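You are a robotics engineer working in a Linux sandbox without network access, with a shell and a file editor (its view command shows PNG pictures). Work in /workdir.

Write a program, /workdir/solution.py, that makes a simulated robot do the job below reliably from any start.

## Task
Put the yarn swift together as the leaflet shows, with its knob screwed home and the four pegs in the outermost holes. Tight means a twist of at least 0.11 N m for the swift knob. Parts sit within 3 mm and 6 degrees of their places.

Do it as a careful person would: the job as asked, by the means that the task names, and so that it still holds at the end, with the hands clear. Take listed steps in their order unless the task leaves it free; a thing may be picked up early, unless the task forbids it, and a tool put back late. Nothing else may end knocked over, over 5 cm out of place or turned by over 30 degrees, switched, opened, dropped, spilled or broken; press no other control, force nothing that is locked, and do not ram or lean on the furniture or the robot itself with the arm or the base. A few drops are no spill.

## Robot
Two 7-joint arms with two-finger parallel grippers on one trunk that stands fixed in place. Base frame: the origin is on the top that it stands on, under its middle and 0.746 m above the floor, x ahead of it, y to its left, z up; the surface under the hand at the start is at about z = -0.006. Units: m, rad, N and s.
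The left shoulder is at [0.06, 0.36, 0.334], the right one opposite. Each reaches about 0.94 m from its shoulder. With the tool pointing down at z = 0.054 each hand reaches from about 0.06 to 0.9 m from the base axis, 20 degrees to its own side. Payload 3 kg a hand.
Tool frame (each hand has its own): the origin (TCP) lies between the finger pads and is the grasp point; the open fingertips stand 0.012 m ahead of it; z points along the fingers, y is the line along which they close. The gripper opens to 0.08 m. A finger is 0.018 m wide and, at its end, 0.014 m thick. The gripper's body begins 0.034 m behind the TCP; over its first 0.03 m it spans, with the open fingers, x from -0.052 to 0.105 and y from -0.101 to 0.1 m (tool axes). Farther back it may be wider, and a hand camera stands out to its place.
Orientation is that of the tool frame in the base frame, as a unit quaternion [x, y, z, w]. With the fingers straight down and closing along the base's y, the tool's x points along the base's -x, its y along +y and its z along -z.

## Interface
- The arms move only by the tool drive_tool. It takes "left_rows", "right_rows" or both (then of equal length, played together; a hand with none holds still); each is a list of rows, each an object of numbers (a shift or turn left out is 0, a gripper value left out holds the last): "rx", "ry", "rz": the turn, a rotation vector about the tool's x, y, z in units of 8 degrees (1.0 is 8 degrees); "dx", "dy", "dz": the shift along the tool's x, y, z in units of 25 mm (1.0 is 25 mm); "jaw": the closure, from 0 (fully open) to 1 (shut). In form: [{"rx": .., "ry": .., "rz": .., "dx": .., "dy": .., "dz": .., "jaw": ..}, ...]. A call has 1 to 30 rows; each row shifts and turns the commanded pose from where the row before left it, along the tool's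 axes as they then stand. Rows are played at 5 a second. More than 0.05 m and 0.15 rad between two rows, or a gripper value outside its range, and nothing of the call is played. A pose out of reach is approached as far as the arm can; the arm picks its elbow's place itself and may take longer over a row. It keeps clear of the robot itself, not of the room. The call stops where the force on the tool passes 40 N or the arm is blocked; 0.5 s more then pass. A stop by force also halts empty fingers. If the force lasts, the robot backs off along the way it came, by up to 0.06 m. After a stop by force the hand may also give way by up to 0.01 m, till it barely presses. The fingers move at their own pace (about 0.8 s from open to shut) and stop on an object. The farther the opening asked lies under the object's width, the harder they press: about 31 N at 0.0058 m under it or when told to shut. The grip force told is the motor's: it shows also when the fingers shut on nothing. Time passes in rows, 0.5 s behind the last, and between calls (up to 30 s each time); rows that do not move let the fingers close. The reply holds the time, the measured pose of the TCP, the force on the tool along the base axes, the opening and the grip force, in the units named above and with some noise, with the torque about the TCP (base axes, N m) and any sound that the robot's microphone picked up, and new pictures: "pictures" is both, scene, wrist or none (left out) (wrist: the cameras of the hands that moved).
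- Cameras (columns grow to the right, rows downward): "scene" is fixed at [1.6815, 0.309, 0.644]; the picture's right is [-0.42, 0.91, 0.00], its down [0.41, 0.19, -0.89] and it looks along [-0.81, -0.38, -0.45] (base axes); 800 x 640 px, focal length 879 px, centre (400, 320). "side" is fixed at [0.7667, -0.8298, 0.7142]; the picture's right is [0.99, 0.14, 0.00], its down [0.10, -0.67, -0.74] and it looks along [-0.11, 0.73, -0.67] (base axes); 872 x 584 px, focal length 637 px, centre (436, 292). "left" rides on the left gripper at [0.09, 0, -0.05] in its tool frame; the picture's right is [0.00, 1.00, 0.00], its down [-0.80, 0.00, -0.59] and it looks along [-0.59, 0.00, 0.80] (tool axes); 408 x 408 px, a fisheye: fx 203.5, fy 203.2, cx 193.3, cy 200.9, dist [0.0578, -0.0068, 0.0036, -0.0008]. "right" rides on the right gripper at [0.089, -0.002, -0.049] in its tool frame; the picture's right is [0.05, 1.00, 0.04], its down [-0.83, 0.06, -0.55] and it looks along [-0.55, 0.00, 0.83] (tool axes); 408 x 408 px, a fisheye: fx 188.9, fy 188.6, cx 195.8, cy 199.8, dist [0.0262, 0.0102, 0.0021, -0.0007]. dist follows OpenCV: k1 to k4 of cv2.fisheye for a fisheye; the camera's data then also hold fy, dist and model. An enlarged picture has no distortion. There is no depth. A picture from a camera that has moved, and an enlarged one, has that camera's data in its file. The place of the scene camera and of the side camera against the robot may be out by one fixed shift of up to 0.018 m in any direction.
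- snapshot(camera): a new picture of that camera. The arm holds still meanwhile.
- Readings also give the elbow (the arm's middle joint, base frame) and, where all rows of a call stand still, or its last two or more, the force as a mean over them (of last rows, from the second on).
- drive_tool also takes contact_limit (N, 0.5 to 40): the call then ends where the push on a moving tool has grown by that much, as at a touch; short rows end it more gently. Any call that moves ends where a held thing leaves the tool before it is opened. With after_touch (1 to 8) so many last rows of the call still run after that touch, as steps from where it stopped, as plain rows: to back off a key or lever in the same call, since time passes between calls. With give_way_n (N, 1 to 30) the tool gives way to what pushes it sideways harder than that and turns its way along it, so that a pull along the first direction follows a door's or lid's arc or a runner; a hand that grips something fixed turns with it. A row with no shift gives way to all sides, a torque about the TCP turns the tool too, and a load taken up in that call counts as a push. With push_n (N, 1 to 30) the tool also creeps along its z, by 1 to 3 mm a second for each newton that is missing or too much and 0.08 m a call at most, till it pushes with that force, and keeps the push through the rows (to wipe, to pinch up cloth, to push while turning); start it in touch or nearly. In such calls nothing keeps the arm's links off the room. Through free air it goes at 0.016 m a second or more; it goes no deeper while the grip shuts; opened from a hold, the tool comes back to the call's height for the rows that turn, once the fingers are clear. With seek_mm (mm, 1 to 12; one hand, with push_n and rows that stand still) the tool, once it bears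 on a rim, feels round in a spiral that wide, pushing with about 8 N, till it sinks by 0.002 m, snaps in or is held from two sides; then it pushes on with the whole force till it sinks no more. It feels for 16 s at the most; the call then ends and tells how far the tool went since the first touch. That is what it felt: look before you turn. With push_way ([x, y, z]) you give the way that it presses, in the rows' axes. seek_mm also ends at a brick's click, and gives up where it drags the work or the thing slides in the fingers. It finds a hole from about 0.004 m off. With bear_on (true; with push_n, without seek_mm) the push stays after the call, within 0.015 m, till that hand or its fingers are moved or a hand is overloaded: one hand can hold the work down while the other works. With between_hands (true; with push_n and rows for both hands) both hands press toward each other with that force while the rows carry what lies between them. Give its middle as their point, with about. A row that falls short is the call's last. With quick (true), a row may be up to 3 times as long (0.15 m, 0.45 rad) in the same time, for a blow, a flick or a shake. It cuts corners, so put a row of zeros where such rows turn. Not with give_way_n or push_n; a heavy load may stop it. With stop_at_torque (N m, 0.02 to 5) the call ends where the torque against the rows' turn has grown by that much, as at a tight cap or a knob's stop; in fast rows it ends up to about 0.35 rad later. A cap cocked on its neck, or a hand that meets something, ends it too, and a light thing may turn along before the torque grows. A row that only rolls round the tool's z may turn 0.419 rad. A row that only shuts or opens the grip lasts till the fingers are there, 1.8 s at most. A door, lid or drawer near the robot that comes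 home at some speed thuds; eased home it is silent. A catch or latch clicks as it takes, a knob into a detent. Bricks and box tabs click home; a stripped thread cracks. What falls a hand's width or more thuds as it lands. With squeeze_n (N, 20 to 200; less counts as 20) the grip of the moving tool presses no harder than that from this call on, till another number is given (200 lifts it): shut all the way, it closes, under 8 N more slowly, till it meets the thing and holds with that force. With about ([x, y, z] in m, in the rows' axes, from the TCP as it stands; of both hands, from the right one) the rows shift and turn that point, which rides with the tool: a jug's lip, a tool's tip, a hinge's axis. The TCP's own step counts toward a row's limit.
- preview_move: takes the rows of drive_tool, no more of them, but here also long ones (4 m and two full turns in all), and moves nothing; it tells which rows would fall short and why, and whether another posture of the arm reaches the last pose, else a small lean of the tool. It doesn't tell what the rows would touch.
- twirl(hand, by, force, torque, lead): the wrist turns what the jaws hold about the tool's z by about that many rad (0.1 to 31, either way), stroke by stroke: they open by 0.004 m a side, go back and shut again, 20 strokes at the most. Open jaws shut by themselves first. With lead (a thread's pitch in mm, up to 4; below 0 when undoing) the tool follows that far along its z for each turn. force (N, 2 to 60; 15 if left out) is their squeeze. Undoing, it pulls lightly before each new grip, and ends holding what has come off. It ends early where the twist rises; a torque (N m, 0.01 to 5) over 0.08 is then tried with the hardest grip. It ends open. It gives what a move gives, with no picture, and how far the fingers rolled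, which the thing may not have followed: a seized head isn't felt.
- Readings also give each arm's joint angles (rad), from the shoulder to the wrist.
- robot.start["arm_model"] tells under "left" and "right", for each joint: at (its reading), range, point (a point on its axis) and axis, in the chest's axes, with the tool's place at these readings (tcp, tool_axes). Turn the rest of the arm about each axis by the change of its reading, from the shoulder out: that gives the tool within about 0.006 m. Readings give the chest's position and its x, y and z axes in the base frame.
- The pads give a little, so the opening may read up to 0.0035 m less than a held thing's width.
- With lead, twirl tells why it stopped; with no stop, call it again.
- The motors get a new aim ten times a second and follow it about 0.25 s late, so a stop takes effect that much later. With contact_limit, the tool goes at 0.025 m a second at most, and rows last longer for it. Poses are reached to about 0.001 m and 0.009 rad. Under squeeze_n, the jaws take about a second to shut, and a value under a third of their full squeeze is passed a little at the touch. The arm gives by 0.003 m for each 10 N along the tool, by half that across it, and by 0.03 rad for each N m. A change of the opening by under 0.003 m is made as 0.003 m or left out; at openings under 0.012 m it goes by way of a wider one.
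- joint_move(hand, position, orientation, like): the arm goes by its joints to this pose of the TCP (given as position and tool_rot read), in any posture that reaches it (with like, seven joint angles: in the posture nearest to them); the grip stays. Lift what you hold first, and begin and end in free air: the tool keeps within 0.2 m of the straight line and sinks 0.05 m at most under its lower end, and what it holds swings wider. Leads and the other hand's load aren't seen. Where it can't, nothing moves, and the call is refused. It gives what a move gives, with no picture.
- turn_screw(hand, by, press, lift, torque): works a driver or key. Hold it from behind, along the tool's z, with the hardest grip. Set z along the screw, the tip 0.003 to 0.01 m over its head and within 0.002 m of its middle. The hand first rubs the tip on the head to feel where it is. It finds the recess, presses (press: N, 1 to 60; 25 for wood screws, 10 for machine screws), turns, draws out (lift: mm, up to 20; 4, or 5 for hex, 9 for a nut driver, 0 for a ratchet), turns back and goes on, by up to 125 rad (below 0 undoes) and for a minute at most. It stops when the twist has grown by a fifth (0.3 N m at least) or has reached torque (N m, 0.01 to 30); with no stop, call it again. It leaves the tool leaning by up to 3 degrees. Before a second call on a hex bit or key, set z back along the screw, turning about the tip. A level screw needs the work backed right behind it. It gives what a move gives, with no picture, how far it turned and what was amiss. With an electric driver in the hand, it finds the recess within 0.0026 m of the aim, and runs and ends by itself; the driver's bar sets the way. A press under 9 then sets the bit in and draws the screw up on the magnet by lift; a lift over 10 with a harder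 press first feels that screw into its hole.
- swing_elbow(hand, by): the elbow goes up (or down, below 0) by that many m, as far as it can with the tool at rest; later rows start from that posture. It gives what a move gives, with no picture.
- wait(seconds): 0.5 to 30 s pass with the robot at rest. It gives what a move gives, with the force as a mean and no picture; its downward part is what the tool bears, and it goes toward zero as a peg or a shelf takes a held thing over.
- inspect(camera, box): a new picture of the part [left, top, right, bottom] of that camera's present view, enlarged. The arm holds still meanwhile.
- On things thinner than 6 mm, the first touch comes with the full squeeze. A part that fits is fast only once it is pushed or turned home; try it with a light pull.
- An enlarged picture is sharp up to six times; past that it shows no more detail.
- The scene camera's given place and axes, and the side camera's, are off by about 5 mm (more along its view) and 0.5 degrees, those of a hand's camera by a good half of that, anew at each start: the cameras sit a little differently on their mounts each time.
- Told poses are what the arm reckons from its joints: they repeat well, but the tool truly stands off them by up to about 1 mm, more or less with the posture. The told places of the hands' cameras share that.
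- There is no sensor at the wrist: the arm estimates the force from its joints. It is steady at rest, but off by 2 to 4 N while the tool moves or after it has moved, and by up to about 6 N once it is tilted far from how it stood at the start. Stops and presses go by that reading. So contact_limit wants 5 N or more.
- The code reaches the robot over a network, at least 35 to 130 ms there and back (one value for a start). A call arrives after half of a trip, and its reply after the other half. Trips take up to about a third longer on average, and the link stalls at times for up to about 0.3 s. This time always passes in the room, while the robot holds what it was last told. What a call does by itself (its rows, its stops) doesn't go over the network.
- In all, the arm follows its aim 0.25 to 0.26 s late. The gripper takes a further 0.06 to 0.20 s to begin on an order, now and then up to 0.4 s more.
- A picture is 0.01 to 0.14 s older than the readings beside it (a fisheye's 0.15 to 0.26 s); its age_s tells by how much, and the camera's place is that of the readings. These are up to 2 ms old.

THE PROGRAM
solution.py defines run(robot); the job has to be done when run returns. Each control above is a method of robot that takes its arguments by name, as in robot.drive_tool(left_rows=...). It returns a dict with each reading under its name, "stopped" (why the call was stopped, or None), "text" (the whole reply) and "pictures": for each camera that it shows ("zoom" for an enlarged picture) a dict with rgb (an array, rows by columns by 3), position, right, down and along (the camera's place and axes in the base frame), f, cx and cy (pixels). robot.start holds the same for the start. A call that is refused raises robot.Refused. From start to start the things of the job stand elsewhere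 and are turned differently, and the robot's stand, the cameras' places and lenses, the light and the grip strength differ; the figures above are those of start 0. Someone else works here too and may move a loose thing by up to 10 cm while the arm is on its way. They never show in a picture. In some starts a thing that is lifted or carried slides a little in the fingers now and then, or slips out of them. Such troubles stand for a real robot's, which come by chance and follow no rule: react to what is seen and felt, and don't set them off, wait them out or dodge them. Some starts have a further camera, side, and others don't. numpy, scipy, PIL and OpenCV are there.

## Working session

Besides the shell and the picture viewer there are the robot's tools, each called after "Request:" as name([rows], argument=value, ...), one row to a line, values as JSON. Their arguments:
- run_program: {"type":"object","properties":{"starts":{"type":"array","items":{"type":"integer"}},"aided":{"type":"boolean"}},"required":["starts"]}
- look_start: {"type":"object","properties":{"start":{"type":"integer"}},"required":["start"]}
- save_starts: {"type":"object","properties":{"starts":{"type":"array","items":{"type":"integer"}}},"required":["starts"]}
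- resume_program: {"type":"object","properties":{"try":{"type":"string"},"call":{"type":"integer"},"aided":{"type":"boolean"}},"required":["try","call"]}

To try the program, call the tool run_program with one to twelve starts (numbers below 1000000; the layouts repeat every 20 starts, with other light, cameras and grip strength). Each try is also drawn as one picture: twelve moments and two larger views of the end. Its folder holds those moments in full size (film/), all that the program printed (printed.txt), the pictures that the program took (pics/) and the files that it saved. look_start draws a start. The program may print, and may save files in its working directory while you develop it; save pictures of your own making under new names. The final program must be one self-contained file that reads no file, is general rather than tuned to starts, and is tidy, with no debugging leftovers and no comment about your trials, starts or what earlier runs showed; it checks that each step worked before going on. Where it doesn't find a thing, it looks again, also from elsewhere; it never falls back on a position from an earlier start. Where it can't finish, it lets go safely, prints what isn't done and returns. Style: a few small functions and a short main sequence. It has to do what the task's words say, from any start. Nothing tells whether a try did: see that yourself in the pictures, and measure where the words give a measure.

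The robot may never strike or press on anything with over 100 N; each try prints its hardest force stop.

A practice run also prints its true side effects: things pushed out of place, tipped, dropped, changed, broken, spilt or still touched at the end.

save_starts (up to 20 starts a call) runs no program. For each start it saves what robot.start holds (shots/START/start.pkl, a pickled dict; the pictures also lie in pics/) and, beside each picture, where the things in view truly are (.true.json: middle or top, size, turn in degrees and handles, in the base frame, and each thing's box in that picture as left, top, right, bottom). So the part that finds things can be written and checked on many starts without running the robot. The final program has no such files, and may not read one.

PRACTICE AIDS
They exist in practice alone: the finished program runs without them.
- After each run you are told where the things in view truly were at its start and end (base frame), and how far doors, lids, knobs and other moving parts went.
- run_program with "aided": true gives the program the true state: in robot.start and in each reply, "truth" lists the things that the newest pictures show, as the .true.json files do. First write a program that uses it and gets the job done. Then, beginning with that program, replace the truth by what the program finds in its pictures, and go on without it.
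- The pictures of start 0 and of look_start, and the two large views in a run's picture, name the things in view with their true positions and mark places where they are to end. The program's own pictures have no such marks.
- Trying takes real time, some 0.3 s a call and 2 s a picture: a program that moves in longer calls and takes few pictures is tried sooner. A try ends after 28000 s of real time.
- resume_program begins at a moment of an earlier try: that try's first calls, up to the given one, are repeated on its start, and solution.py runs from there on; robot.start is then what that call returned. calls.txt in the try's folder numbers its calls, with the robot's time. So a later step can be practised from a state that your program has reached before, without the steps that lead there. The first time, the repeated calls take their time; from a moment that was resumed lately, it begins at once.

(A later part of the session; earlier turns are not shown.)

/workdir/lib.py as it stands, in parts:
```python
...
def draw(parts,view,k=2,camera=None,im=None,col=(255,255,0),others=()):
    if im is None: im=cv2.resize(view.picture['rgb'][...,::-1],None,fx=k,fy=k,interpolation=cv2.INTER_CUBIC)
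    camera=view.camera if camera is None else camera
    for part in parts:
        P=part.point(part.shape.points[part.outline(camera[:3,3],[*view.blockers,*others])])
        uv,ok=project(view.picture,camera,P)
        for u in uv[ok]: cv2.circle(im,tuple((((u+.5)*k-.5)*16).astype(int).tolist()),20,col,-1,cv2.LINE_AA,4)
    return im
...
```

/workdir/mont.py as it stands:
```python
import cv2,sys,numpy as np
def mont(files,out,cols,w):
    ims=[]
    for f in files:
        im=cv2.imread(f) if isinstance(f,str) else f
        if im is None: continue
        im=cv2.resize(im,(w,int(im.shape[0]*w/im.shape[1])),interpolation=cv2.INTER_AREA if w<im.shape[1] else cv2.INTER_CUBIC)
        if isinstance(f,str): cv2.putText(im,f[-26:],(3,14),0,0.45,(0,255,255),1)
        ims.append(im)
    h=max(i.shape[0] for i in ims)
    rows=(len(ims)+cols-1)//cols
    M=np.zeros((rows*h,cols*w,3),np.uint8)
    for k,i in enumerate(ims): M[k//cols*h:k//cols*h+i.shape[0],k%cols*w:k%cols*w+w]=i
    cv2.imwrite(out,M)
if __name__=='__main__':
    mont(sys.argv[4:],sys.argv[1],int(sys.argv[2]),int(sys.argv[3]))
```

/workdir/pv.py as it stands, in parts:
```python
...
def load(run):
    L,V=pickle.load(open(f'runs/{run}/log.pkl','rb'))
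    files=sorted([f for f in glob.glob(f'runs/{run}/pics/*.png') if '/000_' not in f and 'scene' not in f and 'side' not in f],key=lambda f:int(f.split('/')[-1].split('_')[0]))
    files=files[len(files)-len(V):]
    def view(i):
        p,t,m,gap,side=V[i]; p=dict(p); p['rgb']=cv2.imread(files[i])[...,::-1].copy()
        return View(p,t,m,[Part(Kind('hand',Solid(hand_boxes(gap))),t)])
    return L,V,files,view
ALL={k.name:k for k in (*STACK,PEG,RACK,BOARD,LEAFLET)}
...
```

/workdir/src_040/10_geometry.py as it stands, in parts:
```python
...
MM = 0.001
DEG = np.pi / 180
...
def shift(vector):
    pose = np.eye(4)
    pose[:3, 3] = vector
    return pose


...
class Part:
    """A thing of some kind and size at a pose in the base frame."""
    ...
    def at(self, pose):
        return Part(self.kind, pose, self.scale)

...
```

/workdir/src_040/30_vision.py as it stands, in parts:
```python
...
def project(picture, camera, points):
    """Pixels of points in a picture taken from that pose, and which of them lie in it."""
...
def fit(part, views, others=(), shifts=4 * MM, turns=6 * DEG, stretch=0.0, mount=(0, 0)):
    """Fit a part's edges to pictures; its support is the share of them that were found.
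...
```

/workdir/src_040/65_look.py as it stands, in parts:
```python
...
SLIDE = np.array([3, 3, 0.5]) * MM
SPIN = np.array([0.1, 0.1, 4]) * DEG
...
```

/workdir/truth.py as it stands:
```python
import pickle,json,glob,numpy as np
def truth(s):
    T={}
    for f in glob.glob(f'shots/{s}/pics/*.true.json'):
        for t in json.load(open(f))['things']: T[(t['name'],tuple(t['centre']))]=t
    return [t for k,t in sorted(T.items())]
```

```bash
cd /workdir && f=runs/040_start207/printed.txt; sed -n "212,304p" $f | grep -v ' drive .* True\| gap [0-9.]* ->' | cut -c1-170; sed -n "336,362p;500,527p;593,612p" $f | grep -v jump| cut -c1-170; cat src/30_vision.py
```

```text
>> transfer upper arm
>> approach upper arm
  t340.9 jump right [806. -35. 170.] yaw 53 lean 15 gap 41.6 dq 0.02
  t342.1 jump right [806. -35.  87.] yaw 53 lean 15 gap 41.6 dq 0.03
  #37 measure True 0.97 upper arm [835.8   5.1   2.4] tilt [ 0.  -0.1] yaw -127.1 d [-0.69 -0.21  0.57] r [ 0.19 -0.03  0.1 ]
<< approach right 3.2 [50. -0. 16.] pitch 15 cpu 0.5
  #38 measure True 0.87 upper arm [835.7   5.1   2.9] tilt [-0.  -0.2] yaw -127.1 d [-0.04  0.03  0.56] r [ 0.18  0.02 -0.  ]
  t354.4 jump right [806. -35. 170.] yaw 53 lean 15 gap 29.6 dq 0.04
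  t357.5 jump right [ 624. -156.  170.] yaw 143 lean 15 gap 29.6 dq 0.02
  t358.4 jump right [ 624. -156.  146.] yaw 143 lean 15 gap 29.6 dq 0.01
  #39 measure True 0.90 upper arm [ 584.4 -126.8  130.6] tilt [ 0.1 -0. ] yaw -36.6 d [ 0.59 -0.42  0.71] r [-0.    0.2   0.18]
  #40 measure True 0.91 lower arm [616.  -81.   66.5] tilt [-0.1 -0. ] yaw -126.5 d [-0.19  1.2   0.05] r [ 0.01 -0.    0.24]
  ledge 29 miss 0
  #41 measure True 0.87 upper arm [616.4 -81.1  91.4] tilt [-0.3 -0.3] yaw -36.6 d [ 0.25  0.11 -0.35] r [ 0.18 -0.32 -0.04]
  ledge 17 miss 0
  t372.6 drive right False [ 656. -111.   94.] d [-0.01  0.22  3.35] r [0.44 0.25 0.11] F [-1.1 -0.4 -1.4] gap 29.6 stopped in row 16 (right hand): the force on the tool 
  #42 measure True 0.86 upper arm [616.5 -81.   83.2] tilt [ 0.1 -0.6] yaw -36.4 d [ 0.51 -0.08  0.14] r [ 0.07 -0.11  0.01]
  #43 measure True 0.83 lower arm [615.6 -80.9  66.5] tilt [-0.1 -0. ] yaw -126.9 d [-0.44  0.12  0.01] r [-0.    0.   -0.36]
  ledge 17 miss 1
  t380.5 drive right False [ 655. -111.   94.] d [ 0.83 -0.15  4.74] r [-0.05  0.06 -0.08] F [-1.9 -0.5 -0.1] gap 29.6 stopped in row 11 (right hand): the force on the to
  #44 measure True 0.86 upper arm [617.  -81.1  83.8] tilt [ 0.2 -0. ] yaw -36.9 d [ 0.66 -0.03 -0.18] r [-0.15  0.06 -0.03]
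  #45 measure True 0.85 lower arm [615.7 -80.5  66.5] tilt [-0.1 -0.1] yaw -127.3 d [0.13 0.47 0.04] r [ 0.   -0.   -0.37]
  ledge 17 miss 2
  t388.3 drive right False [ 655. -111.   94.] d [ 0.29 -0.26  5.02] r [0.01 0.08 0.14] F [-0.3 -1.2  1.6] gap 29.6 stopped in row 10 (right hand): the force on the tool 
  #46 measure True 0.86 upper arm [616.2 -80.4  83.9] tilt [-0.1 -0.3] yaw -37.1 d [ 0.31  0.34 -0.32] r [ 0.2  -0.22 -0.06]
  #47 measure True 0.87 lower arm [614.6 -79.9  66.5] tilt [-0.1 -0. ] yaw -127.3 d [-1.12  0.54 -0.06] r [-0.01  0.01 -0.03]
  ledge 17 miss 3
  t396.2 drive right False [ 654. -110.   94.] d [0.32 0.71 4.77] r [0.25 0.18 0.27] F [-0.5  0.7 -0.6] gap 29.6 stopped in row 9 (right hand): the force on the tool chan
  #48 measure True 0.87 upper arm [615.3 -79.3  84.1] tilt [-0.  -0.4] yaw -37.1 d [0.58 0.15 0.02] r [ 0.1  -0.15 -0.05]
  #49 measure True 0.88 lower arm [614.4 -79.4  66.5] tilt [-0.1 -0. ] yaw -126.6 d [-0.2   0.54  0.06] r [ 0.   -0.    0.69]
  ledge 17 miss 4
  t404.6 drive right False [ 654. -109.   94.] d [ 1.05 -0.32  4.02] r [0.26 0.32 0.22] F [-2.3  0.   2.6] gap 29.6 stopped in row 14 (right hand): the force on the tool 
  #50 measure True 0.86 upper arm [615.5 -79.3  83.9] tilt [ 0.4 -0.4] yaw -36.4 d [0.15 0.44 0.24] r [-0.05 -0.03 -0.01]
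  #51 measure True 0.87 lower arm [614.1 -79.4  66.5] tilt [-0.1 -0. ] yaw -126.0 d [-0.32  0.   -0.01] r [-0.   0.   0.6]
  ledge 17 miss 5
  t412.8 drive right False [ 654. -109.   94.] d [ 0.6  -0.94  4.32] r [ 0.16  0.01 -0.31] F [-0.5 -0.6  0.3] gap 29.6 stopped in row 11 (right hand): the force on the to
  #52 measure True 0.87 upper arm [614.9 -79.9  83.8] tilt [-0.  -0.5] yaw -36.3 d [0.04 0.1  0.25] r [0.3  0.04 0.03]
  #53 measure True 0.94 lower arm [614.7 -80.4  66.3] tilt [-0. -0.] yaw -125.0 d [ 0.64 -1.04 -0.22] r [0.01 0.01 0.97]
Looking again, as the upper arm keeps catching.
>> take_stock
  t425.7 jump right [ 363. -366.  382.] yaw -1 lean 0 gap 29.6 dq 0.00
  t429.4 jump right [ 499. -217.  382.] yaw 18 lean 0 gap 29.6 dq 0.01
  t432.6 jump right [630. -61. 382.] yaw 28 lean 0 gap 29.6 dq 0.00
  t437.1 jump right [ 370. -540.  380.] yaw -0 lean 0 gap 29.6 dq 0.01
  t438.3 jump left [370. 540. 450.] yaw -0 lean 0 gap 44.3 dq 0.01
  t441.8 jump left [ 397. -277.  450.] yaw -62 lean 0 gap 44.3 dq 0.09
  t442.8 jump left [ 407. -295.  382.] yaw -62 lean 0 gap 44.3 dq 0.03
  t446.4 jump left [ 397. -277.  450.] yaw -62 lean 0 gap 80.0 dq 0.03
  t448.7 jump left [452. -58. 450.] yaw -47 lean 0 gap 80.0 dq 0.05
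  t449.7 jump left [452. -58. 382.] yaw -47 lean 0 gap 80.0 dq 0.04
  t452.1 jump left [452. -58. 450.] yaw -47 lean 0 gap 80.0 dq 0.03
  t453.3 jump left [581.  50. 450.] yaw -31 lean 0 gap 80.0 dq 0.02
  t454.4 jump left [581.  50. 382.] yaw -31 lean 0 gap 80.0 dq 0.02
  t457.4 jump left [744. 160. 382.] yaw -16 lean 0 gap 80.0 dq 0.00
>> locate_board
<< locate_board 0.65 board [ 642.8 -103.2    1.5] tilt [ 0. -0.] yaw 53.2 cpu 0.5
  seen True lower arm 0.69
  seen True ring 0.48
  seen False knob 0.34
  seen True peg 0.65
  seen True peg 0.82
  seen True peg 0.72
  seen True peg 0.58
>> search
<< search 0.32 knob [ 454.5 -259.8    1. ] tilt [ 0.9 -1.6] yaw 71.4 | 0.32 knob [717.3 239.4   0.2] tilt [-1.4  0.5] yaw 68.6 cpu 0.6
  seen True peg 0.7
  seen True peg 0.79
  seen True peg 0.78
  seen True peg 0.59
>> search
<< search 0.35 knob [ 454.1 -259.5    2.1] tilt [ 1.3 -1.6] yaw 71.8 | 0.32 knob [751.2 287.5   1.5] tilt [-0.8  0.6] yaw 70.8 cpu 0.7
>> find_on_swift knob
<< find_on_swift None cpu 0.0
>> find_fallen knob
>> search
<< search 0.35 knob [ 453.8 -258.3    2.8] tilt [ 2.6 -5.4] yaw 58.6 | 0.34 knob [730.2 252.2   6.8] tilt [-35.9 -29.4] yaw -50.3 cpu 3.4
>> search
<< search 0.00 knob [ 483.8 -238.5    1.6] tilt [-0.   0.1] yaw 23.9 | 0.00 knob [ 415.4 -281.9    1.8] tilt [ 0.1 -0.1] yaw 12.0 cpu 2.5
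>> search
<< search 0.27 knob [751.5 292.5  15.1] tilt [-25.2 -40.1] yaw -31.8 | 0.25 knob [700.6 217.1  -1.1] tilt [-7.   4.9] yaw 12.9 cpu 1.7
>> search
<< search 0.23 knob [714.5 262.3   4.8] tilt [ 33.9 -32.6] yaw 45.0 | 0.23 knob [752.8 291.6  -5.9] tilt [-0.7 -0.8] yaw 17.3 cpu 2.7
<< find_fallen None cpu 20.9
>> search
<< search 0.35 knob [ 454.2 -259.5    1.3] tilt [ 1.8 -2.9] yaw 74.2 | 0.25 knob [314.6 -44.9   7.5] tilt [-0.5  0.2] yaw 67.1 cpu 1.3
>> find_on_swift knob
<< find_on_swift None cpu 0.0
>> find_fallen knob
>> search
<< search 0.48 knob [422.2  93.2  12.5] tilt [-13.3  16.8] yaw 118.3 | 0.36 knob [318.4 -52.9  -3.2] tilt [-10.5  17.1] yaw 64.4 cpu 6.7
>> search
<< search 0.54 knob [418. 102.   0.] tilt [27.3 34.1] yaw 139.3 | 0.23 knob [382.6  51.7  10.3] tilt [35.7 44.8] yaw 141.4 cpu 1.3
<< find_fallen knob [411.8 104.4  -0.2] tilt [ 20.5 -39.9] yaw 20.3 cpu 10.5
>> transfer upper arm
Looking again, as no hand can bring the knob to its place.
  t1011.0 gap 54.6 -> 54.5 grip 0.1 F [0.3 2.7 1.6] 
  t1013.6 drive right True [616. -81. 278.] d [-0.38 -0.15  0.46] r [-0.03  0.16  0.02] F [-0.8  0.9  1.5] gap 54.5  
>> take_stock
  t1019.1 gap 80.0 -> 79.6 grip 0.1 F [-1.   1.6 -1.1] 
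>> locate_board
<< locate_board 0.81 board [ 642.9 -103.4    1.5] tilt [ 0. -0.] yaw 53.2 cpu 0.5
  seen True upper arm 0.92
  seen True peg 0.74
  seen True peg 0.71
  seen True peg 0.75
  seen True peg 0.62


# ---------------------------------------------------------------- pictures and edge fitting

def camera_pose(picture):
    pose = shift(picture["position"])
    axes = np.column_stack([picture["right"], picture["down"], picture["along"]])
    pose[:3, :3] = Rotation.from_matrix(axes).as_matrix()
    return pose


def project(picture, camera, points):
    """Pixels of points in a picture taken from that pose, and which of them lie in it."""
    x, y, z = np.moveaxis((points - camera[:3, 3]) @ camera[:3, :3], -1, 0)
    if picture.get("model") == "fisheye":
        radius = np.hypot(x, y) + 1e-9
        angle = np.arctan2(radius, z)
        gain = angle * np.polyval([*picture["dist"][::-1], 1], angle ** 2) / radius
        ahead = angle < 0.98
    else:
        gain, ahead = 1 / np.maximum(z, 1e-3), z > 0.01
    u = picture["f"] * gain * x + picture["cx"]
    v = picture.get("fy", picture["f"]) * gain * y + picture["cy"]
    rows, columns = picture["rgb"].shape[:2]
    inside = ahead & (u > 3) & (u < columns - 4) & (v > 3) & (v < rows - 4)
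    return np.stack([u, v], -1), inside


class View:
    """A picture, the tool pose and camera mount that it was taken with, and what hid the view."""

    def __init__(self, picture, tool, mount, blockers=()):
        self.picture, self.tool, self.mount, self.blockers = picture, tool, mount, list(blockers)
        self.camera = tool @ mount
        self.image = cv2.GaussianBlur(picture["rgb"].astype(np.float32), (0, 0), 0.7)

    def colours(self, grid, camera=None):
        """The colours at a two-dimensional array of points, and which are in the picture."""
        pixels, inside = project(self.picture, self.camera if camera is None else camera, grid)
        return cv2.remap(self.image, pixels.astype(np.float32), None, cv2.INTER_LINEAR,
                         borderMode=cv2.BORDER_REPLICATE), inside


Edges = namedtuple("Edges", "points across pixel offsets strengths")
Fit = namedtuple("Fit", "part support correction")


def find_edges(part, view, camera, others, span):
    """Search the picture across each visible edge sample; offsets are in m at the part."""
    eye = camera[:3, 3]
    seen = part.outline(eye, [*others, *view.blockers])
    seen = seen[project(view.picture, camera, part.point(part.shape.points[seen]))[1]]
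    if len(seen) < 6:
        return None
    points = part.point(part.shape.points[seen])
    rays = unit(points - eye)
    across = unit(np.cross(rays, part.shape.tangents[seen] @ part.axes.T))
    ends = project(view.picture, camera, np.stack([points, points + MM * across]))[0]
    pixel = MM / norm(ends[1] - ends[0], axis=1, keepdims=True)
    step = np.maximum(span / 20, 0.6 * pixel)
    offsets = step * np.arange(-22, 23)
    line = points[:, None] + offsets[..., None] * across[:, None]
    aside = (np.cross(across, rays) * np.maximum(2 * pixel, step))[:, None]
    left, middle, right = (view.colours(line + side * aside, camera)[0] for side in (-1, 0, 1))
    colour = (left + middle + right) / 3
    change = norm(colour[:, 2:] - colour[:, :-2], axis=2)
    before, here, after = change[:, :-2], change[:, 1:-1], change[:, 2:]
    peak = (here > before) & (here >= after)
    between = peak * 0.5 * (before - after) / np.minimum(before + after - 2 * here, -1e-6)
    slant = norm(left - right, axis=2)[:, 2:-2]
    contrast = (here - 0.5 * slant).clip(0) / (norm(colour[:, 2:-2], axis=2) + 40)
    strengths = peak * contrast ** 2 / (contrast ** 2 + 0.03 ** 2)
    best = np.argsort(-strengths, axis=1)[:, :5]
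    return Edges(points, across, pixel,
                 np.take_along_axis(offsets[:, 2:-2] + between * step, best, 1),
                 np.take_along_axis(strengths, best, 1))


def best_of_scatter(score, spread, rounds=5, count=200):
    """Maximise a score of many samples at once by sampling ever closer round the best."""
    best = np.zeros(len(spread))
    for _ in range(rounds):
        samples = np.vstack([best, best + spread * RANDOM.normal(size=(count, len(spread)))])
        elite = samples[np.argsort(-score(samples))[:count // 12]]
        best, spread = elite[0], 0.8 * elite.std(0)
    return best


def rough_step(slopes, edges, slack, span):
    """The change of pose that lays most edge samples on edges, by a wide search."""
    some = slice(None, None, len(slopes) // 250 + 1)
    offsets, strengths = (values[some].T[..., None].astype(np.float32)
                          for values in (edges.offsets, edges.strengths))

    def score(samples):
        miss = (offsets - (slopes[some] @ samples.T).astype(np.float32)) / np.float32(span / 6)
        return (strengths / (1 + miss * miss)).max(0).sum(0)

    return best_of_scatter(score, np.minimum(slack, 0.25 * span / (slopes.std(0) + 1e-9)))


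def fine_step(slopes, edges, state, slack, step, span):
    """Weighted least squares onto the nearest edges, held back by the slack."""
    for share in (0.3, 0.25, 0.2, 0.15, 0.15):
        width = np.maximum(share * span, edges.pixel)
        miss = (edges.offsets - (slopes @ step)[:, None]) / width
        pulls = edges.strengths * np.exp(-0.5 * miss ** 2)
        total = pulls.sum(1) + 1e-9
        weights = 0.2 * total / (total + 0.3) / width[:, 0] ** 2
        step = np.linalg.solve((slopes.T * weights) @ slopes + np.diag(slack ** -2),
                               slopes.T @ (weights * (pulls * edges.offsets).sum(1) / total)
                               - state / slack ** 2)
    return step


def edge_slopes(part, view, edges, posture):
    """How far each edge sample moves across itself for a change of each unknown of a fit."""
    points, across, axes = edges.points, edges.across, view.tool[:3, :3]
    return np.column_stack([across, np.cross(points - part.centre, across) @ part.axes,
                            ((points - part.pose[:3, 3]) * across).sum(1), -across @ axes,
                            -np.cross(points - view.tool[:3, 3], across) @ axes,
                            -np.kron(posture, across)])


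def postures_of(views):
    """A row for each view that marks the posture of the arm in which it was taken."""
    firsts = [next(i for i, other in enumerate(views) if abs(other.tool - view.tool).max() < 0.004)
              for view in views]
    return np.equal.outer(firsts, np.unique(firsts)).astype(float)


def gather_edges(part, views, others, correction, drifts, span):
    """The edges near a part's outline in all views, and how they move with the unknowns."""
    slopes, found = [], []
    for view, posture in zip(views, postures_of(views)):
        camera = shift(posture @ drifts) @ view.tool @ correction @ view.mount
        if edges := find_edges(part, view, camera, others, span):
            found.append(edges)
            slopes.append(edge_slopes(part, view, edges, posture))
    return (np.vstack(slopes), Edges(*map(np.vstack, zip(*found)))) if found else (None, None)


def fit(part, views, others=(), shifts=4 * MM, turns=6 * DEG, stretch=0.0, mount=(0, 0)):
    """Fit a part's edges to pictures; its support is the share of them that were found.

    The part may shift, turn and stretch, and the camera's mount shift and turn, by about the
    amounts given. Each posture of the arm is allowed a small drift of its own.
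    """
    views = [view for view in views if project(view.picture, view.camera, part.cloud)[1].any()]
    postures = postures_of(views).shape[1]
    slack = 1e-9 + np.r_[shifts * np.ones(3), turns * np.array([1, 1, part.kind.period > 0]),
                         stretch, np.repeat(mount, 3), [0.3 * MM * (postures > 1)] * 3 * postures]
    state, span = np.zeros(len(slack)), 2.5 * max(np.max(shifts), mount[0])
    while True:
        pose = shift(state[:3]) @ turn_about(part.centre, part.axes @ state[3:6]) @ part.pose
        moved = Part(part.kind, pose, part.scale * (1 + state[6]))
        correction, drifts = shift(state[7:10]) @ turn(state[10:13]), state[13:].reshape(-1, 3)
        slopes, edges = gather_edges(moved, views, others, correction, drifts, span)
        if not edges:
            return Fit(part, 0.0, np.eye(4))
        if span < max(0.5 * MM, 2 * np.median(edges.pixel)):
            met = (abs(edges.offsets) < 0.9 * edges.pixel + 0.15 * MM) & (edges.strengths > 0.2)
            return Fit(moved, met.any(1).sum() / (len(met) + 5), correction)
        step = rough_step(slopes, edges, slack, span) if span > 3 * MM else np.zeros(len(slack))
        state = state + fine_step(slopes, edges, state, slack, step, span)
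        span *= 0.6


def best_fit(fits):
    return max(fits, key=lambda found: found.support)
```

```bash
cd /workdir && cat src/40_hand.py; cat pv.py; ls runs/040_start207/pics | head -5;  ls runs/040_start207/pics | wc -l; grep -n 'inspect\|snapshot' runs/040_start207/calls.txt | awk '{print}' | sed -n '125,150p' | cut -c1-120
```

```text
# ---------------------------------------------------------------- the arms

class Trouble(Exception):
    """A step did not go as planned."""


POINT_DOWN = turn(np.pi * Y)
OPEN = 0.08
ROW_KEYS = ("dx", "dy", "dz", "rx", "ry", "rz")


class Kinematics:
    """One arm's joints, from the model that the robot tells."""

    def __init__(self, model, chest):
        self.zero, self.limits = np.array(model["at"]), np.array(model["range"])
        self.points, self.axes = np.add(model["point"], chest), unit(np.array(model["axis"]))
        self.tool = shift(np.add(model["tcp"], chest))
        self.tool[:3, :3] = Rotation.from_matrix(np.transpose(model["tool_axes"])).as_matrix()
        self.parking = self.points[0] * [1, 1.5, 0] + [0.31, 0, 0.38]

    def forward(self, joints):
        """The tool's pose and every joint's point and axis."""
        pose, points, axes = np.eye(4), [], []
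        for point, axis, angle in zip(self.points, self.axes, joints - self.zero):
            points.append(apply(pose, point))
            axes.append(pose[:3, :3] @ axis)
            pose = pose @ turn_about(point, axis * angle)
        return pose @ self.tool, np.array(points), np.array(axes)

    def skeleton(self, joints):
        """Points along the links, and along the bow that the forearm makes on its inner side."""
        _, points, axes = self.forward(joints)
        inward = -np.sign(self.points[0, 1] * self.axes[5, 1]) * axes[5]
        bow = [points[5] + 0.075 * inward, points[[3, 5]].mean(0) + 0.06 * inward, points[3]]
        line = np.vstack([points[1:6], *bow])
        return np.linspace(line[:-1], line[1:], 10).reshape(-1, 3)

    def to_wrist(self, tool):
        return tool[:3, 3] - 0.207 * tool[:3, 2] - self.points[0]

    def may_reach(self, goal):
        to_other_hand = self.parking * [1, -1, 1] - goal[:3, 3]
        return norm(self.to_wrist(goal)) < 0.81 and norm(to_other_hand[:2]) > 0.24

    def solve(self, goal):
        """Joint angles with the elbow up and well inside all limits, or None."""
        if not self.may_reach(goal):
            return None
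        joints = np.array([heading(self.to_wrist(goal)) * self.axes[0, 2], 0.4, 0, 1.8, 0, 0.95, 0])
        twist = rotvec_of(inv(self.forward(joints)[0]) @ goal)[2]
        joints[6] = twist * (self.axes[6] @ self.tool[:3, 2])
        for _ in range(14):
            pose, points, axes = self.forward(joints)
            miss = np.r_[goal[:3, 3] - pose[:3, 3], rotvec_of(goal @ inv(pose))]
            if norm(miss) < 1e-4:
                middle = self.limits[6].mean()
                joints[6] = middle + wrap(joints[6] - middle)
                return joints if self.room(joints) > 0 else None
            slopes = np.c_[np.cross(axes, pose[:3, 3] - points), axes].T
            slopes[:, 2] = 0
            step = slopes.T @ np.linalg.solve(slopes @ slopes.T + 1e-5 * np.eye(6), miss)
            joints = joints + step * min(1, 0.5 / abs(step).max())
        return None

    def room(self, joints):
        """How far the arm is from a joint limit, a straight elbow or a straight wrist."""
        to_limit = np.minimum(joints - self.limits[:, 0], self.limits[:, 1] - joints).min()
        return min(to_limit - 0.04, joints[3] - 0.62, joints[5] - 0.1)


class Hand:
    """One arm with its gripper and camera."""

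    def __init__(self, robot, side):
        self.robot, self.side, self.reply = robot, side, robot.start
        self.arm = Kinematics(robot.start["arm_model"][side], robot.start["chest position"])
        self.shoulder = self.arm.points[0]
        self.lens = robot.start["pictures"][side]
        self.mount = inv(self.tool) @ camera_pose(self.lens)
        self.told_mount = self.mount
        self.aim = self.tool
        self.load = self.grip = self.source = None
        self.mishaps = []

    def reading(self, name):
        return np.array(self.reply[f"{self.side}_{name}"])

    @property
    def tool(self):
        pose = shift(self.reading("position"))
        pose[:3, :3] = Rotation.from_quat(self.reading("tool_rot")).as_matrix()
        return pose

    @property
    def gap(self):
        return float(self.reading("finger_gap"))

    def play(self, rows, **options):
        self.reply = self.robot.drive_tool(**{self.side + "_rows": rows}, **options)
        if self.reply["stopped"]:
            self.aim = self.tool
        return not self.reply["stopped"]

    def follow(self, poses, **options):
        """Go through poses, one to a row; False if the tool did not get to the last."""
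        rows = []
        for pose in poses:
            way = inv(self.aim) @ pose
            step, twist = (way[:3, 3] / MM).round(1), (rotvec_of(way) / DEG).round(1)
            rows.append(dict(zip(ROW_KEYS, np.r_[step / 25, twist / 8].tolist())))
            self.aim = self.aim @ shift(step * MM) @ turn(twist * DEG)
        played = all(self.play(rows[i:i + 30], **options) for i in range(0, len(rows), 30))
        if played and distance(self.tool, self.aim) < 6 * MM:
            return True
        self.aim = self.tool
        return False

    def drive(self, goal, speed=0.12, wiggle=0.0, **options):
        """Go straight to a pose, wiggling sideways by about that much on the way."""
        way, twist = goal[:3, 3] - self.aim[:3, 3], rotvec_of(inv(self.aim) @ goal)
        count = int(max(norm(way) * 5 / speed, norm(twist) / 0.1)) + 1
        sideways = RANDOM.uniform(-wiggle, wiggle, (count - 1, 3)) * [1, 1, 0]
        poses = [shift(way * row / count + aside) @ self.aim @ turn(twist * row / count)
                 for row, aside in enumerate(sideways, 1)]
        return self.follow(poses + [goal], **options)

    def twirl(self, angle):
        """Run a knob down its thread with a light grip; True once it has met its seat."""
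        reply = self.robot.twirl(hand=self.side, by=angle, lead=1.2, force=8, torque=0.06)
        self.reply = self.robot.swing_elbow(hand=self.side, by=0.3)
        self.aim = self.tool
        return bool(reply["stopped"])

    def jump(self, goal, splits=2):
        """Go to a pose by the joints, in halves if the swing is too wide for one move."""
        joints = self.arm.solve(goal)
        if joints is None:
            raise Trouble(f"the {self.side} hand does not reach there")
        try:
            self.reply = self.robot.joint_move(
                hand=self.side, position=goal[:3, 3].tolist(), like=joints.tolist(),
                orientation=Rotation.from_matrix(goal[:3, :3]).as_quat().tolist())
        except self.robot.Refused as refusal:
            if not splits:
                raise Trouble(f"a move was refused ({refusal})") from None
            self.jump(self.arm.forward((self.reading("joint angles") + joints) / 2)[0], splits - 1)
            return self.jump(goal, splits - 1)
        self.aim = self.tool if self.reply["stopped"] else goal
        if self.reply["stopped"]:
            raise Trouble(f"a move was stopped: {self.reply['stopped']}")

    def set_gap(self, gap):
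        self.play([{"jaw": float(np.clip(1 - gap / OPEN, 0, 1))}])

    def rest(self):
        """Stand still for long enough that the next picture shows the arm at rest."""
        self.reply = self.robot.wait(seconds=0.5)
        if self.load:
            self.load.pose = self.tool @ inv(self.grip)

    def sees(self, point):
        return bool(project(self.lens, self.tool @ self.mount, point)[1])

    def look(self, point=None, radius=None):
        """A picture enlarged round a point, or the whole picture."""
        if point is None:
            picture = self.robot.snapshot(camera=self.side)["pictures"][self.side]
        else:
            camera = self.tool @ self.mount
            size = self.lens["rgb"].shape[0]
            middle = project(self.lens, camera, point)[0].clip(10, size - 10)
            half = max(size / 12, self.lens["f"] * np.arctan2(radius, norm(point - camera[:3, 3])))
            box = np.r_[middle - half, middle + half].clip(0, size)
            picture = self.robot.inspect(camera=self.side, box=box.tolist())["pictures"]["zoom"]
        tool = camera_pose(picture) @ inv(self.told_mount)
        blockers = [Part(Kind("hand", Solid(hand_boxes(self.gap))), tool)]
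        return View(picture, tool, self.mount, blockers)

    def look_at(self, part, margin=0.0):
        """Enlarged pictures of the nearest two of a part's marks that are in view."""
        marks = [(part.point([x, 0, z]), radius * MM + margin) for x, z, radius in part.kind.marks]
        marks.sort(key=lambda mark: (not self.sees(mark[0]), norm(mark[0] - self.tool[:3, 3])))
        return [self.look(*mark) for mark in marks[:2]]

    def calibrate_on_pads(self):
        """Correct the camera's told place by where it sees the open fingers."""
        views = [self.look(apply(self.tool, side * 0.046 * Y), 0.026) for side in (-1, 1)]
        fits = []
        for offset in itertools.product((-4 * MM, 0, 4 * MM), repeat=3):
            mount = shift(offset) @ self.told_mount
            found = fit(Part(PADS, views[0].tool), [View(v.picture, v.tool, mount) for v in views],
                        shifts=0, turns=0, mount=(2.5 * MM, 0.1 * DEG))
            fits.append((found.support, found.correction @ mount))
        support, self.mount = max(fits, key=lambda pair: pair[0])
        return support > 0.65
"""pv.py run out cols w measure-numbers... : pictures of logged measures with the fitted model drawn"""
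import sys,glob,pickle
from lib import *
def load(run):
    L,V=pickle.load(open(f'runs/{run}/log.pkl','rb'))
    files=sorted([f for f in glob.glob(f'runs/{run}/pics/*.png') if '/000_' not in f and 'scene' not in f and 'side' not in f],key=lambda f:int(f.split('/')[-1].split('_')[0]))
    files=files[len(files)-len(V):]
    def view(i):
        p,t,m,gap,side=V[i]; p=dict(p); p['rgb']=cv2.imread(files[i])[...,::-1].copy()
        return View(p,t,m,[Part(Kind('hand',Solid(hand_boxes(gap))),t)])
    return L,V,files,view
ALL={k.name:k for k in (*STACK,PEG,RACK,BOARD,LEAFLET)}
if __name__=='__main__':
    L,V,files,view=load(sys.argv[1]); print(len(V),len(files)); ims=[]
    for a in sys.argv[5:]:
        raw=a.endswith('r'); e=L[int(a.rstrip('r'))]
        for i in e['views']:
            v=view(i); im=draw([] if raw else [Part(ALL[e['kind']],e['after'],e['scale'])],v)
            cv2.putText(im,f"#{a} {files[i].split('/')[-1]}",(5,30),0,1,(0,255,255),2); ims.append(im)
    mont(ims,sys.argv[2],int(sys.argv[3]),int(sys.argv[4]))
000_left.json
000_left.png
000_right.json
000_right.png
000_scene.json
1386
299:299 359.5 s inspect
300:300 359.6 s inspect
301:301 359.8 s inspect
302:302 359.8 s inspect
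307:307 367.8 s inspect
308:308 367.9 s inspect
312:312 373.7 s inspect
313:313 373.8 s inspect
316:316 375.8 s inspect
317:317 375.9 s inspect
322:322 381.6 s inspect
323:323 381.7 s inspect
326:326 383.8 s inspect
327:327 383.8 s inspect
332:332 389.4 s inspect
333:333 389.5 s inspect
336:336 391.6 s inspect
337:337 391.6 s inspect
342:342 397.3 s inspect
343:343 397.4 s inspect
346:346 399.4 s inspect
347:347 399.5 s inspect
352:352 405.8 s inspect
353:353 405.8 s inspect
356:356 407.9 s inspect
357:357 407.9 s inspect
```

```bash
cd /workdir && cat lib.py | head -40; cat > t20.py <<'E'
from pv import *
L,V,files,view=load('040_start207')
e=L[53]; i0=max(e['views'])+1
knob=[Part(ALL[n],p,s) for n,p,s in e['others'] if n=='knob'][0]
others=[Part(ALL[n],p,s) for n,p,s in e['others'] if n not in('knob','upper arm')]
ims=[]
for i in range(i0,i0+21):
    v=view(i)
    if project(v.picture,v.camera,knob.centre)[1] and v.picture.get('model')!='fisheye':
        f=fit(knob,[v],others,1.5*MM,1.5*DEG); print(i,V[i][4],round(f.support,2))
        im=draw([knob],v); cv2.putText(im,f"{i} {V[i][4]} {f.support:.2f}",(5,30),0,1,(0,255,255),2); ims.append(im)
mont(ims,'v/a.png',3,500)
E
python t20.py
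```

```text
import glob,pickle,time,sys
for _f in sorted(glob.glob('/workdir/src/*.py')): exec(compile(open(_f).read(),_f,'exec'))
from mont import mont
from truth import truth
np.set_printoptions(suppress=True,linewidth=200)
def draw(parts,view,k=2,camera=None,im=None,col=(255,255,0),others=()):
    if im is None: im=cv2.resize(view.picture['rgb'][...,::-1],None,fx=k,fy=k,interpolation=cv2.INTER_CUBIC)
    camera=view.camera if camera is None else camera
    for part in parts:
        P=part.point(part.shape.points[part.outline(camera[:3,3],[*view.blockers,*others])])
        uv,ok=project(view.picture,camera,P)
        for u in uv[ok]: cv2.circle(im,tuple((((u+.5)*k-.5)*16).astype(int).tolist()),20,col,-1,cv2.LINE_AA,4)
    return im
KINDS={'spindle foot':FOOT,'cross foot':CROSS,'turned spacer':SPACER,'nylon ring':RING,'swift knob':KNOB,'skein peg':PEG}
def true_part(t,scale):
    k=KINDS.get(t['name'])
    if t['name']=='swift arm': k=LOWER_ARM if t['tilt']<90 else UPPER_ARM
    if k is None: return None
    return Part(k,shift(t['centre'])@turn(Z*t['yaw']*DEG)@shift(-k.shape.bounds.mean(0)*scale*MM),scale)
def true_parts(T):
    sc=[t['size'][0]/0.8 for t in T if 'board' in t['name']][0]
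    return [p for p in (true_part(t,sc) for t in T) if p]
def show(p): return f"{p.kind.name} pos {(p.pose[:3,3]/MM).round(1)} tilt {(p.pose[:2,2]/DEG).round(1)} yaw {heading(p.pose[:3,0])/DEG:.1f} sc {p.scale:.4f}"
def load_survey(s):
    d=pickle.load(open(sorted(glob.glob(f'runs/01[01]_start{s}/survey.pkl'))[-1],'rb'))
    mk=lambda p,t,m,side: View(p,t,m,[Part(Kind('hand',Solid(hand_boxes(0.08))),t)])
    return [mk(*v) for v in d['views']],[mk(*v) for v in d['whole']],d['board'],d['start']
154 right 0.0
157 right 0.0
163 left 0.56
166 left 0.6
```

View /workdir/v/a.png

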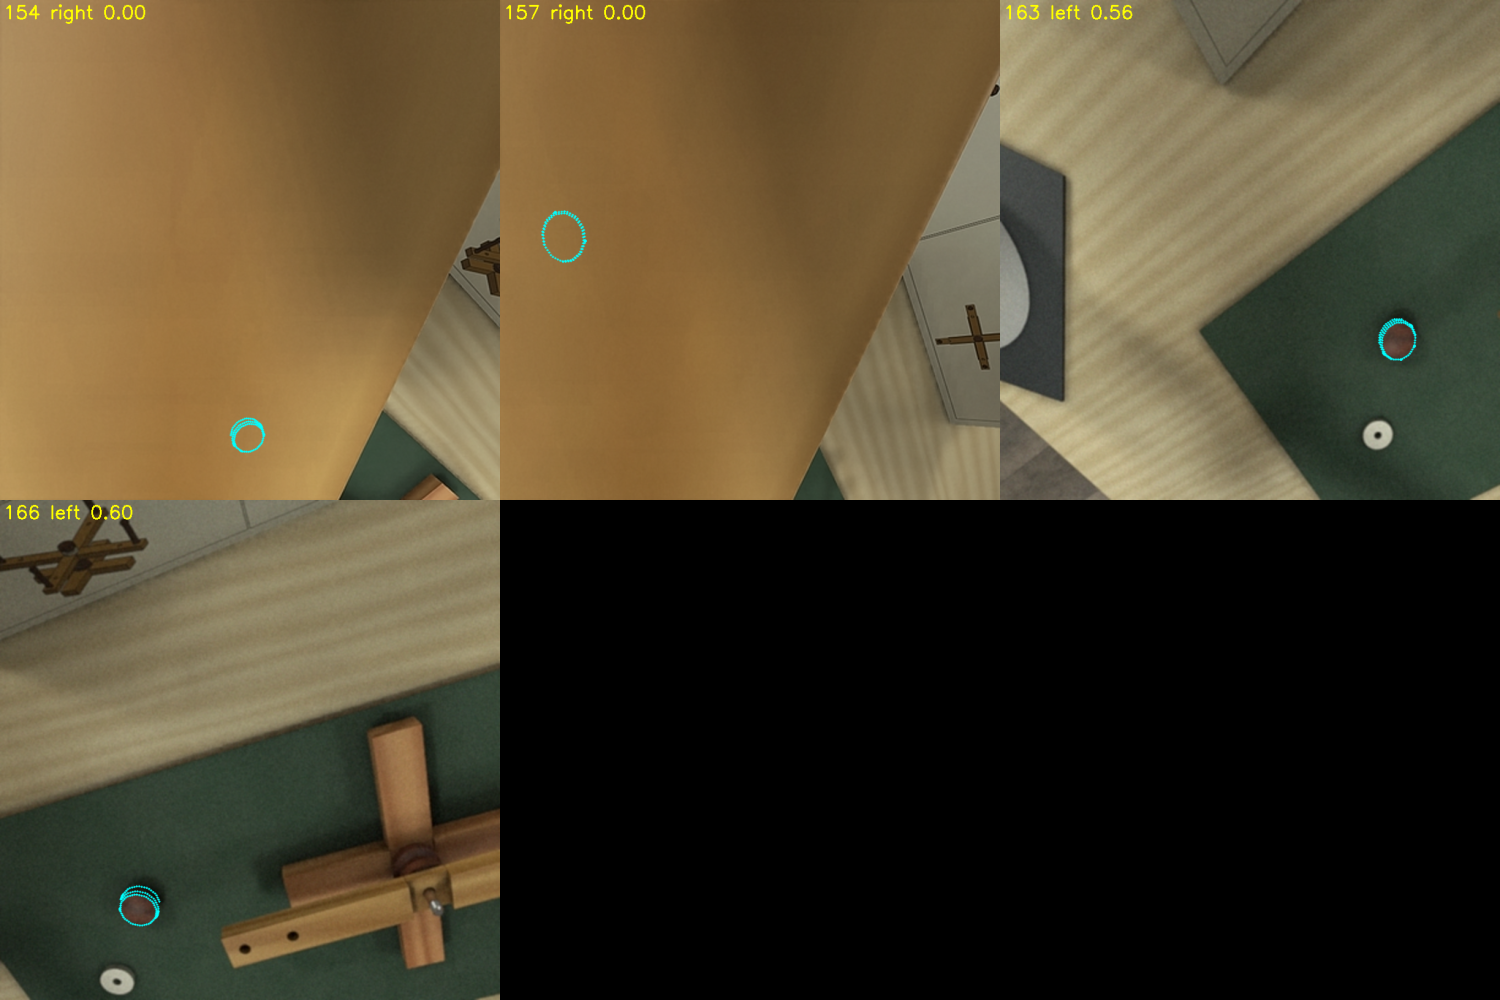

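```bash
cd /workdir && cat src/20_parts.py | sed -n '95,175p'; cat > t21.py <<'E'
from pv import *
L,V,files,view=load('040_start209')
e=L[109]
p=Part(ALL[e['kind']],e['before'],e['scale'])
others=[Part(ALL[n],q,s) for n,q,s in e['others']]
vs=[view(i) for i in e['views']]
for share in (0.4,0.4,1,1,1,2,2,2,2):
    f=fit(p,vs,others,share*SLIDE,share*SPIN); print(share,round(f.support,2),((f.part.pose-p.pose)[:3,3]/MM).round(1))
ims=[draw([Part(ALL[e['kind']],e[k],e['scale'])],v,others=others) for k in ('before','after') for v in vs]
mont(ims,'v/a.png',len(ims) if len(ims)<3 else 2,600)
E
python t21.py
```

```text
                       ((-11, y + 10, -36), (11, y + 27, -22))])
    body = [((-25, -101, -60), (25, 101, -35)), ((-32, -104, -115), (32, 104, -60)),
            ((-52, -18, -88), (-25, 18, -42)), ((-70, -50, -150), (50, 85, -115)),
            ((-50, -50, -290), (50, 50, -150))]
    return np.concatenate([finger, np.sort(finger * [1, -1, 1], axis=1), body])


def pad_edges():
    """The edges of the black pads of the open fingers, as their camera sees them."""
    near_top, near_end, far_top = np.array([(9, 49.4, -5.2), (9, 49.4, 10.05), (-8.6, 48, -5.2)])
    lines = [(near_top, near_end)] + [(c, c - 7 * Y) for c in (near_top, near_end, far_top)]
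    for (start, end), mirror in itertools.product(lines, ([1, 1, 1], [1, -1, 1])):
        yield line_edges(start * mirror, end * mirror, X, 14)[2:-2]


PADS = Kind("finger pads", Shape(lines=pad_edges()))
0.4 0.62 [-1.6  1.  -0. ]
0.4 0.62 [-1.6  1.  -0. ]
1 0.69 [-2.4  1.4 -0. ]
1 0.83 [ 4.6 -4.   0. ]
1 0.83 [ 4.6 -4.   0. ]
2 0.83 [ 4.6 -4.1  0. ]
2 0.83 [ 4.6 -4.1  0. ]
2 0.83 [ 4.6 -4.1  0. ]
2 0.83 [ 4.6 -4.1  0. ]
```

View /workdir/v/a.png

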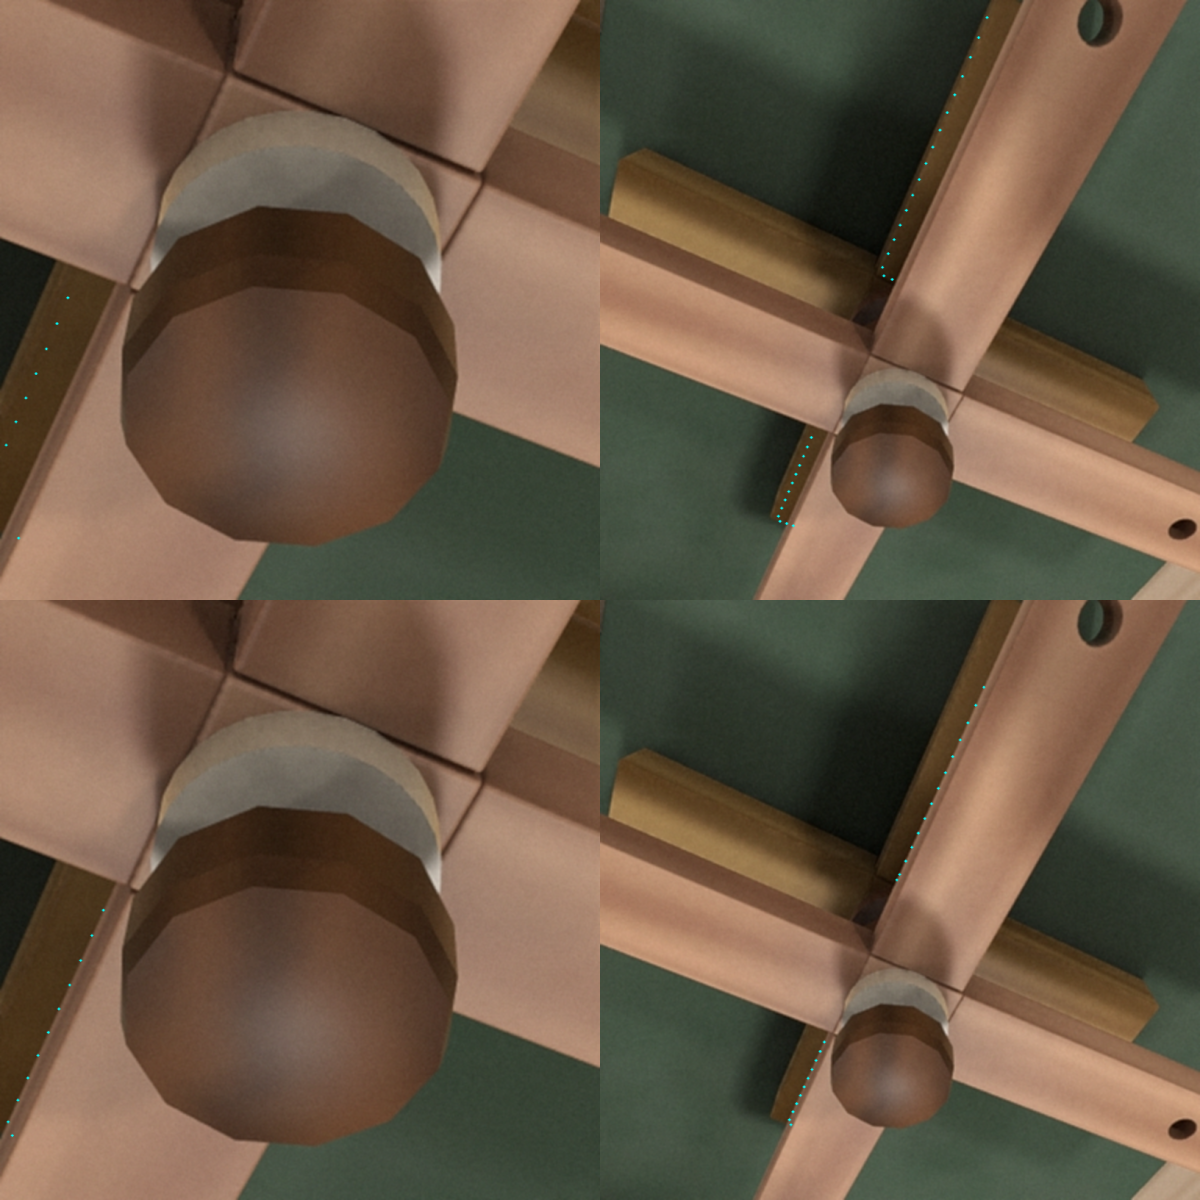

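```bash
cd /workdir && sed -n '1,92p' src/20_parts.py; cat ed.py
```

```text
# ---------------------------------------------------------------- the kit (mm at full size)

# period: the turn about z that leaves it alike (0: round); marks: (x, z, radius) of the
# spots that are enlarged to measure it; width and grips: the width between the fingers and
# the (x, z, cost) of grasp points; seat: its height in the swift; ledges: the heights above its
# seat at which it meets the spindle, a lap or a hole.
Kind = namedtuple("Kind", "name shape period marks width grips seat ledges",
                  defaults=(2 * np.pi, (), 0, (), 0, ()))
USUAL_SIZE = 0.965
BEVEL = 0.08
SPINDLE_TOP = 101.4
THREAD_END = 89.5
KNOB_HOME = 91.5
OUTER_HOLE = 150


def lapped_bar(length, width, height, notch_up):
    """The three boxes of a bar with a half lap in its middle."""
    end, side, top, lap = length / 2 - BEVEL, width / 2 - BEVEL, height - BEVEL, width / 2 + 0.65
    low, high = (0, height / 2 - 0.25) if notch_up else (height / 2 + 0.25, top)
    return [((-end, -side, 0), (-lap, side, top)), ((lap, -side, 0), (end, side, top)),
            ((-lap, -side, low), (lap, side, high))]


def bar_grips(places, height):
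    return [(side * x, height + 3 * high, (x / 80) ** 2 + 1.5 * high)
            for x in places for side in (-1, 1) for high in (0, 1)]


def spindle_ledges(underside):
    """How far above its seat a hole with its mouth at that height meets the thread's two ends."""
    return [SPINDLE_TOP - underside, THREAD_END - underside]


def swift_arm(name, notch_up):
    spans = [(x, 0, 18) for x in (-OUTER_HOLE, -110, 110, OUTER_HOLE)]
    spans.append((0, 0, 8.8) if notch_up else (0, 9.2, 18))
    holes = [(x, z, 4.8, facing) for x, low, high in spans for z, facing in ((high, 1), (low, -1))]
    return Kind(name, Shape(lapped_bar(330, 30, 18, notch_up), holes=holes), np.pi,
                marks=[(0, 12, 36), (-125, 12, 48), (125, 12, 48)],
                width=30, grips=bar_grips((32, 50, 70, 90, 130), 15.5),
                seat=64, ledges=spindle_ledges(64) if notch_up else spindle_ledges(73) + [9])


FOOT = Kind("spindle foot",
            Shape(lapped_bar(220, 36, 24, True),
                  profile=[(4, 12), (4, SPINDLE_TOP - 1.8), (3, SPINDLE_TOP)]),
            period=np.pi, marks=[(0, 96, 16), (0, 20, 100)])
CROSS = Kind("cross foot",
             Shape(lapped_bar(220, 36, 24, False), holes=[(0, 24, 4.75, 1), (0, 12.2, 4.75, -1)]),
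             period=np.pi, marks=[(0, 18, 38), (-95, 18, 38), (95, 18, 38)],
             width=36, grips=bar_grips((30, 64, 70, 85), 19),
             seat=0, ledges=spindle_ledges(12) + [24, 12])
SPACER = Kind("spacer",
              Shape(profile=[(20, 0), (20, 10), (15, 14), (15, 26), (20, 30), (20, 40)],
                    holes=[(0, 40, 4.5, 1), (0, 0, 4.5, -1)]),
              period=0, marks=[(0, 22, 32)], width=40, grips=[(0, 43, 0), (0, 35, 1), (0, 20, 4)],
              seat=24, ledges=spindle_ledges(24))
LOWER_ARM = swift_arm("lower arm", True)
UPPER_ARM = swift_arm("upper arm", False)
RING = Kind("ring", Shape(profile=[(16, 0), (16, 8)], holes=[(0, 8, 4.5, 1), (0, 0, 4.5, -1)]),
            period=0, marks=[(0, 4, 24)], width=32, grips=[(0, 14.5, 0), (0, 16, 1.5)],
            seat=82, ledges=spindle_ledges(82))
KNOB = Kind("knob",
            Shape(profile=[(12, 0), (12, 4), (17, 7), (17, 16), (16, 20), (3, 22.5)],
                  holes=[(0, 0, 4.2, -1)], sides=12, crease=12 * DEG),
            period=30 * DEG, marks=[(0, 12, 27)], width=33, grips=[(0, 18, 0), (0, 21, 1.5)],
            seat=SPINDLE_TOP - 1.7)
PEG = Kind("peg",
           Shape(profile=[(3, 0), (4.4, 2.4), (4.4, 16), (8, 16), (8, 20), (7, 24), (7, 82),
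                          (9, 87), (9, 93), (5, 98)]),
           period=0, marks=[(0, 52, 56), (0, 14, 22)],
           width=14, grips=[(0, 68, 0), (0, 60, 0.5), (0, 74, 1), (0, 35, 3)], seat=66, ledges=[16])
RACK = Kind("peg rack", Shape([((-92.5, -15, 0), (92.5, 15, 18))]), np.pi)
BOARD = Kind("board", Shape([((-400, -160, -8), (400, 160, 0))]))
LEAFLET = Kind("leaflet", Shape([((-210, 0, 3), (210, 3, 302))]))
LEAFLET_LEAN = 30 * DEG
RACK_ON_BOARD = np.array([267.5, 115, 0])
STACK = (FOOT, CROSS, SPACER, LOWER_ARM, UPPER_ARM, RING, KNOB)
ARMS = (LOWER_ARM, UPPER_ARM)
BARS = (FOOT, CROSS, *ARMS)


# ---------------------------------------------------------------- the hand (mm, tool frame)

CAMERA_BOXES = [((25, -25, -95), (120, 25, -36)), ((30, -12, -115), (90, 12, -62))]


def hand_boxes(gap):
    """The hand without its camera, with the fingers that far apart."""
def sub(f,a,b,n=1):
    s=open(f).read(); assert s.count(a)>=1,(f,a); assert n==0 or s.count(a)==1,('many',f,a); open(f,'w').write(s.replace(a,b))
def between(f,a,b,new):
    s=open(f).read(); i=s.index(a); j=s.index(b,i+1) if b else len(s); open(f,'w').write(s[:i]+new+s[j:])
```

```bash
cd /workdir && cat > t22.py <<'E'
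from pv import *
L,V,files,view=load('040_start207')
e=L[54]; i0=min(e['views'])
knob=[Part(ALL[n],p,s) for n,p,s in e['others'] if n=='knob'][0]
vs=[view(i) for i in (i0-2,i0-1)]
print(fit(knob,vs,(),0.1*MM,0.1*DEG).support, [round(fit(knob.at(shift(d*3*MM)@knob.pose),vs,(),0,0).support,2) for d in (X,-X,Y,-Y)])
mont([draw([knob],v) for v in vs],'v/a.png',2,450)
E
python t22.py
```

```text
0.08503401360544217 [np.float64(0.04), np.float64(0.06), np.float64(0.04), np.float64(0.09)]
```

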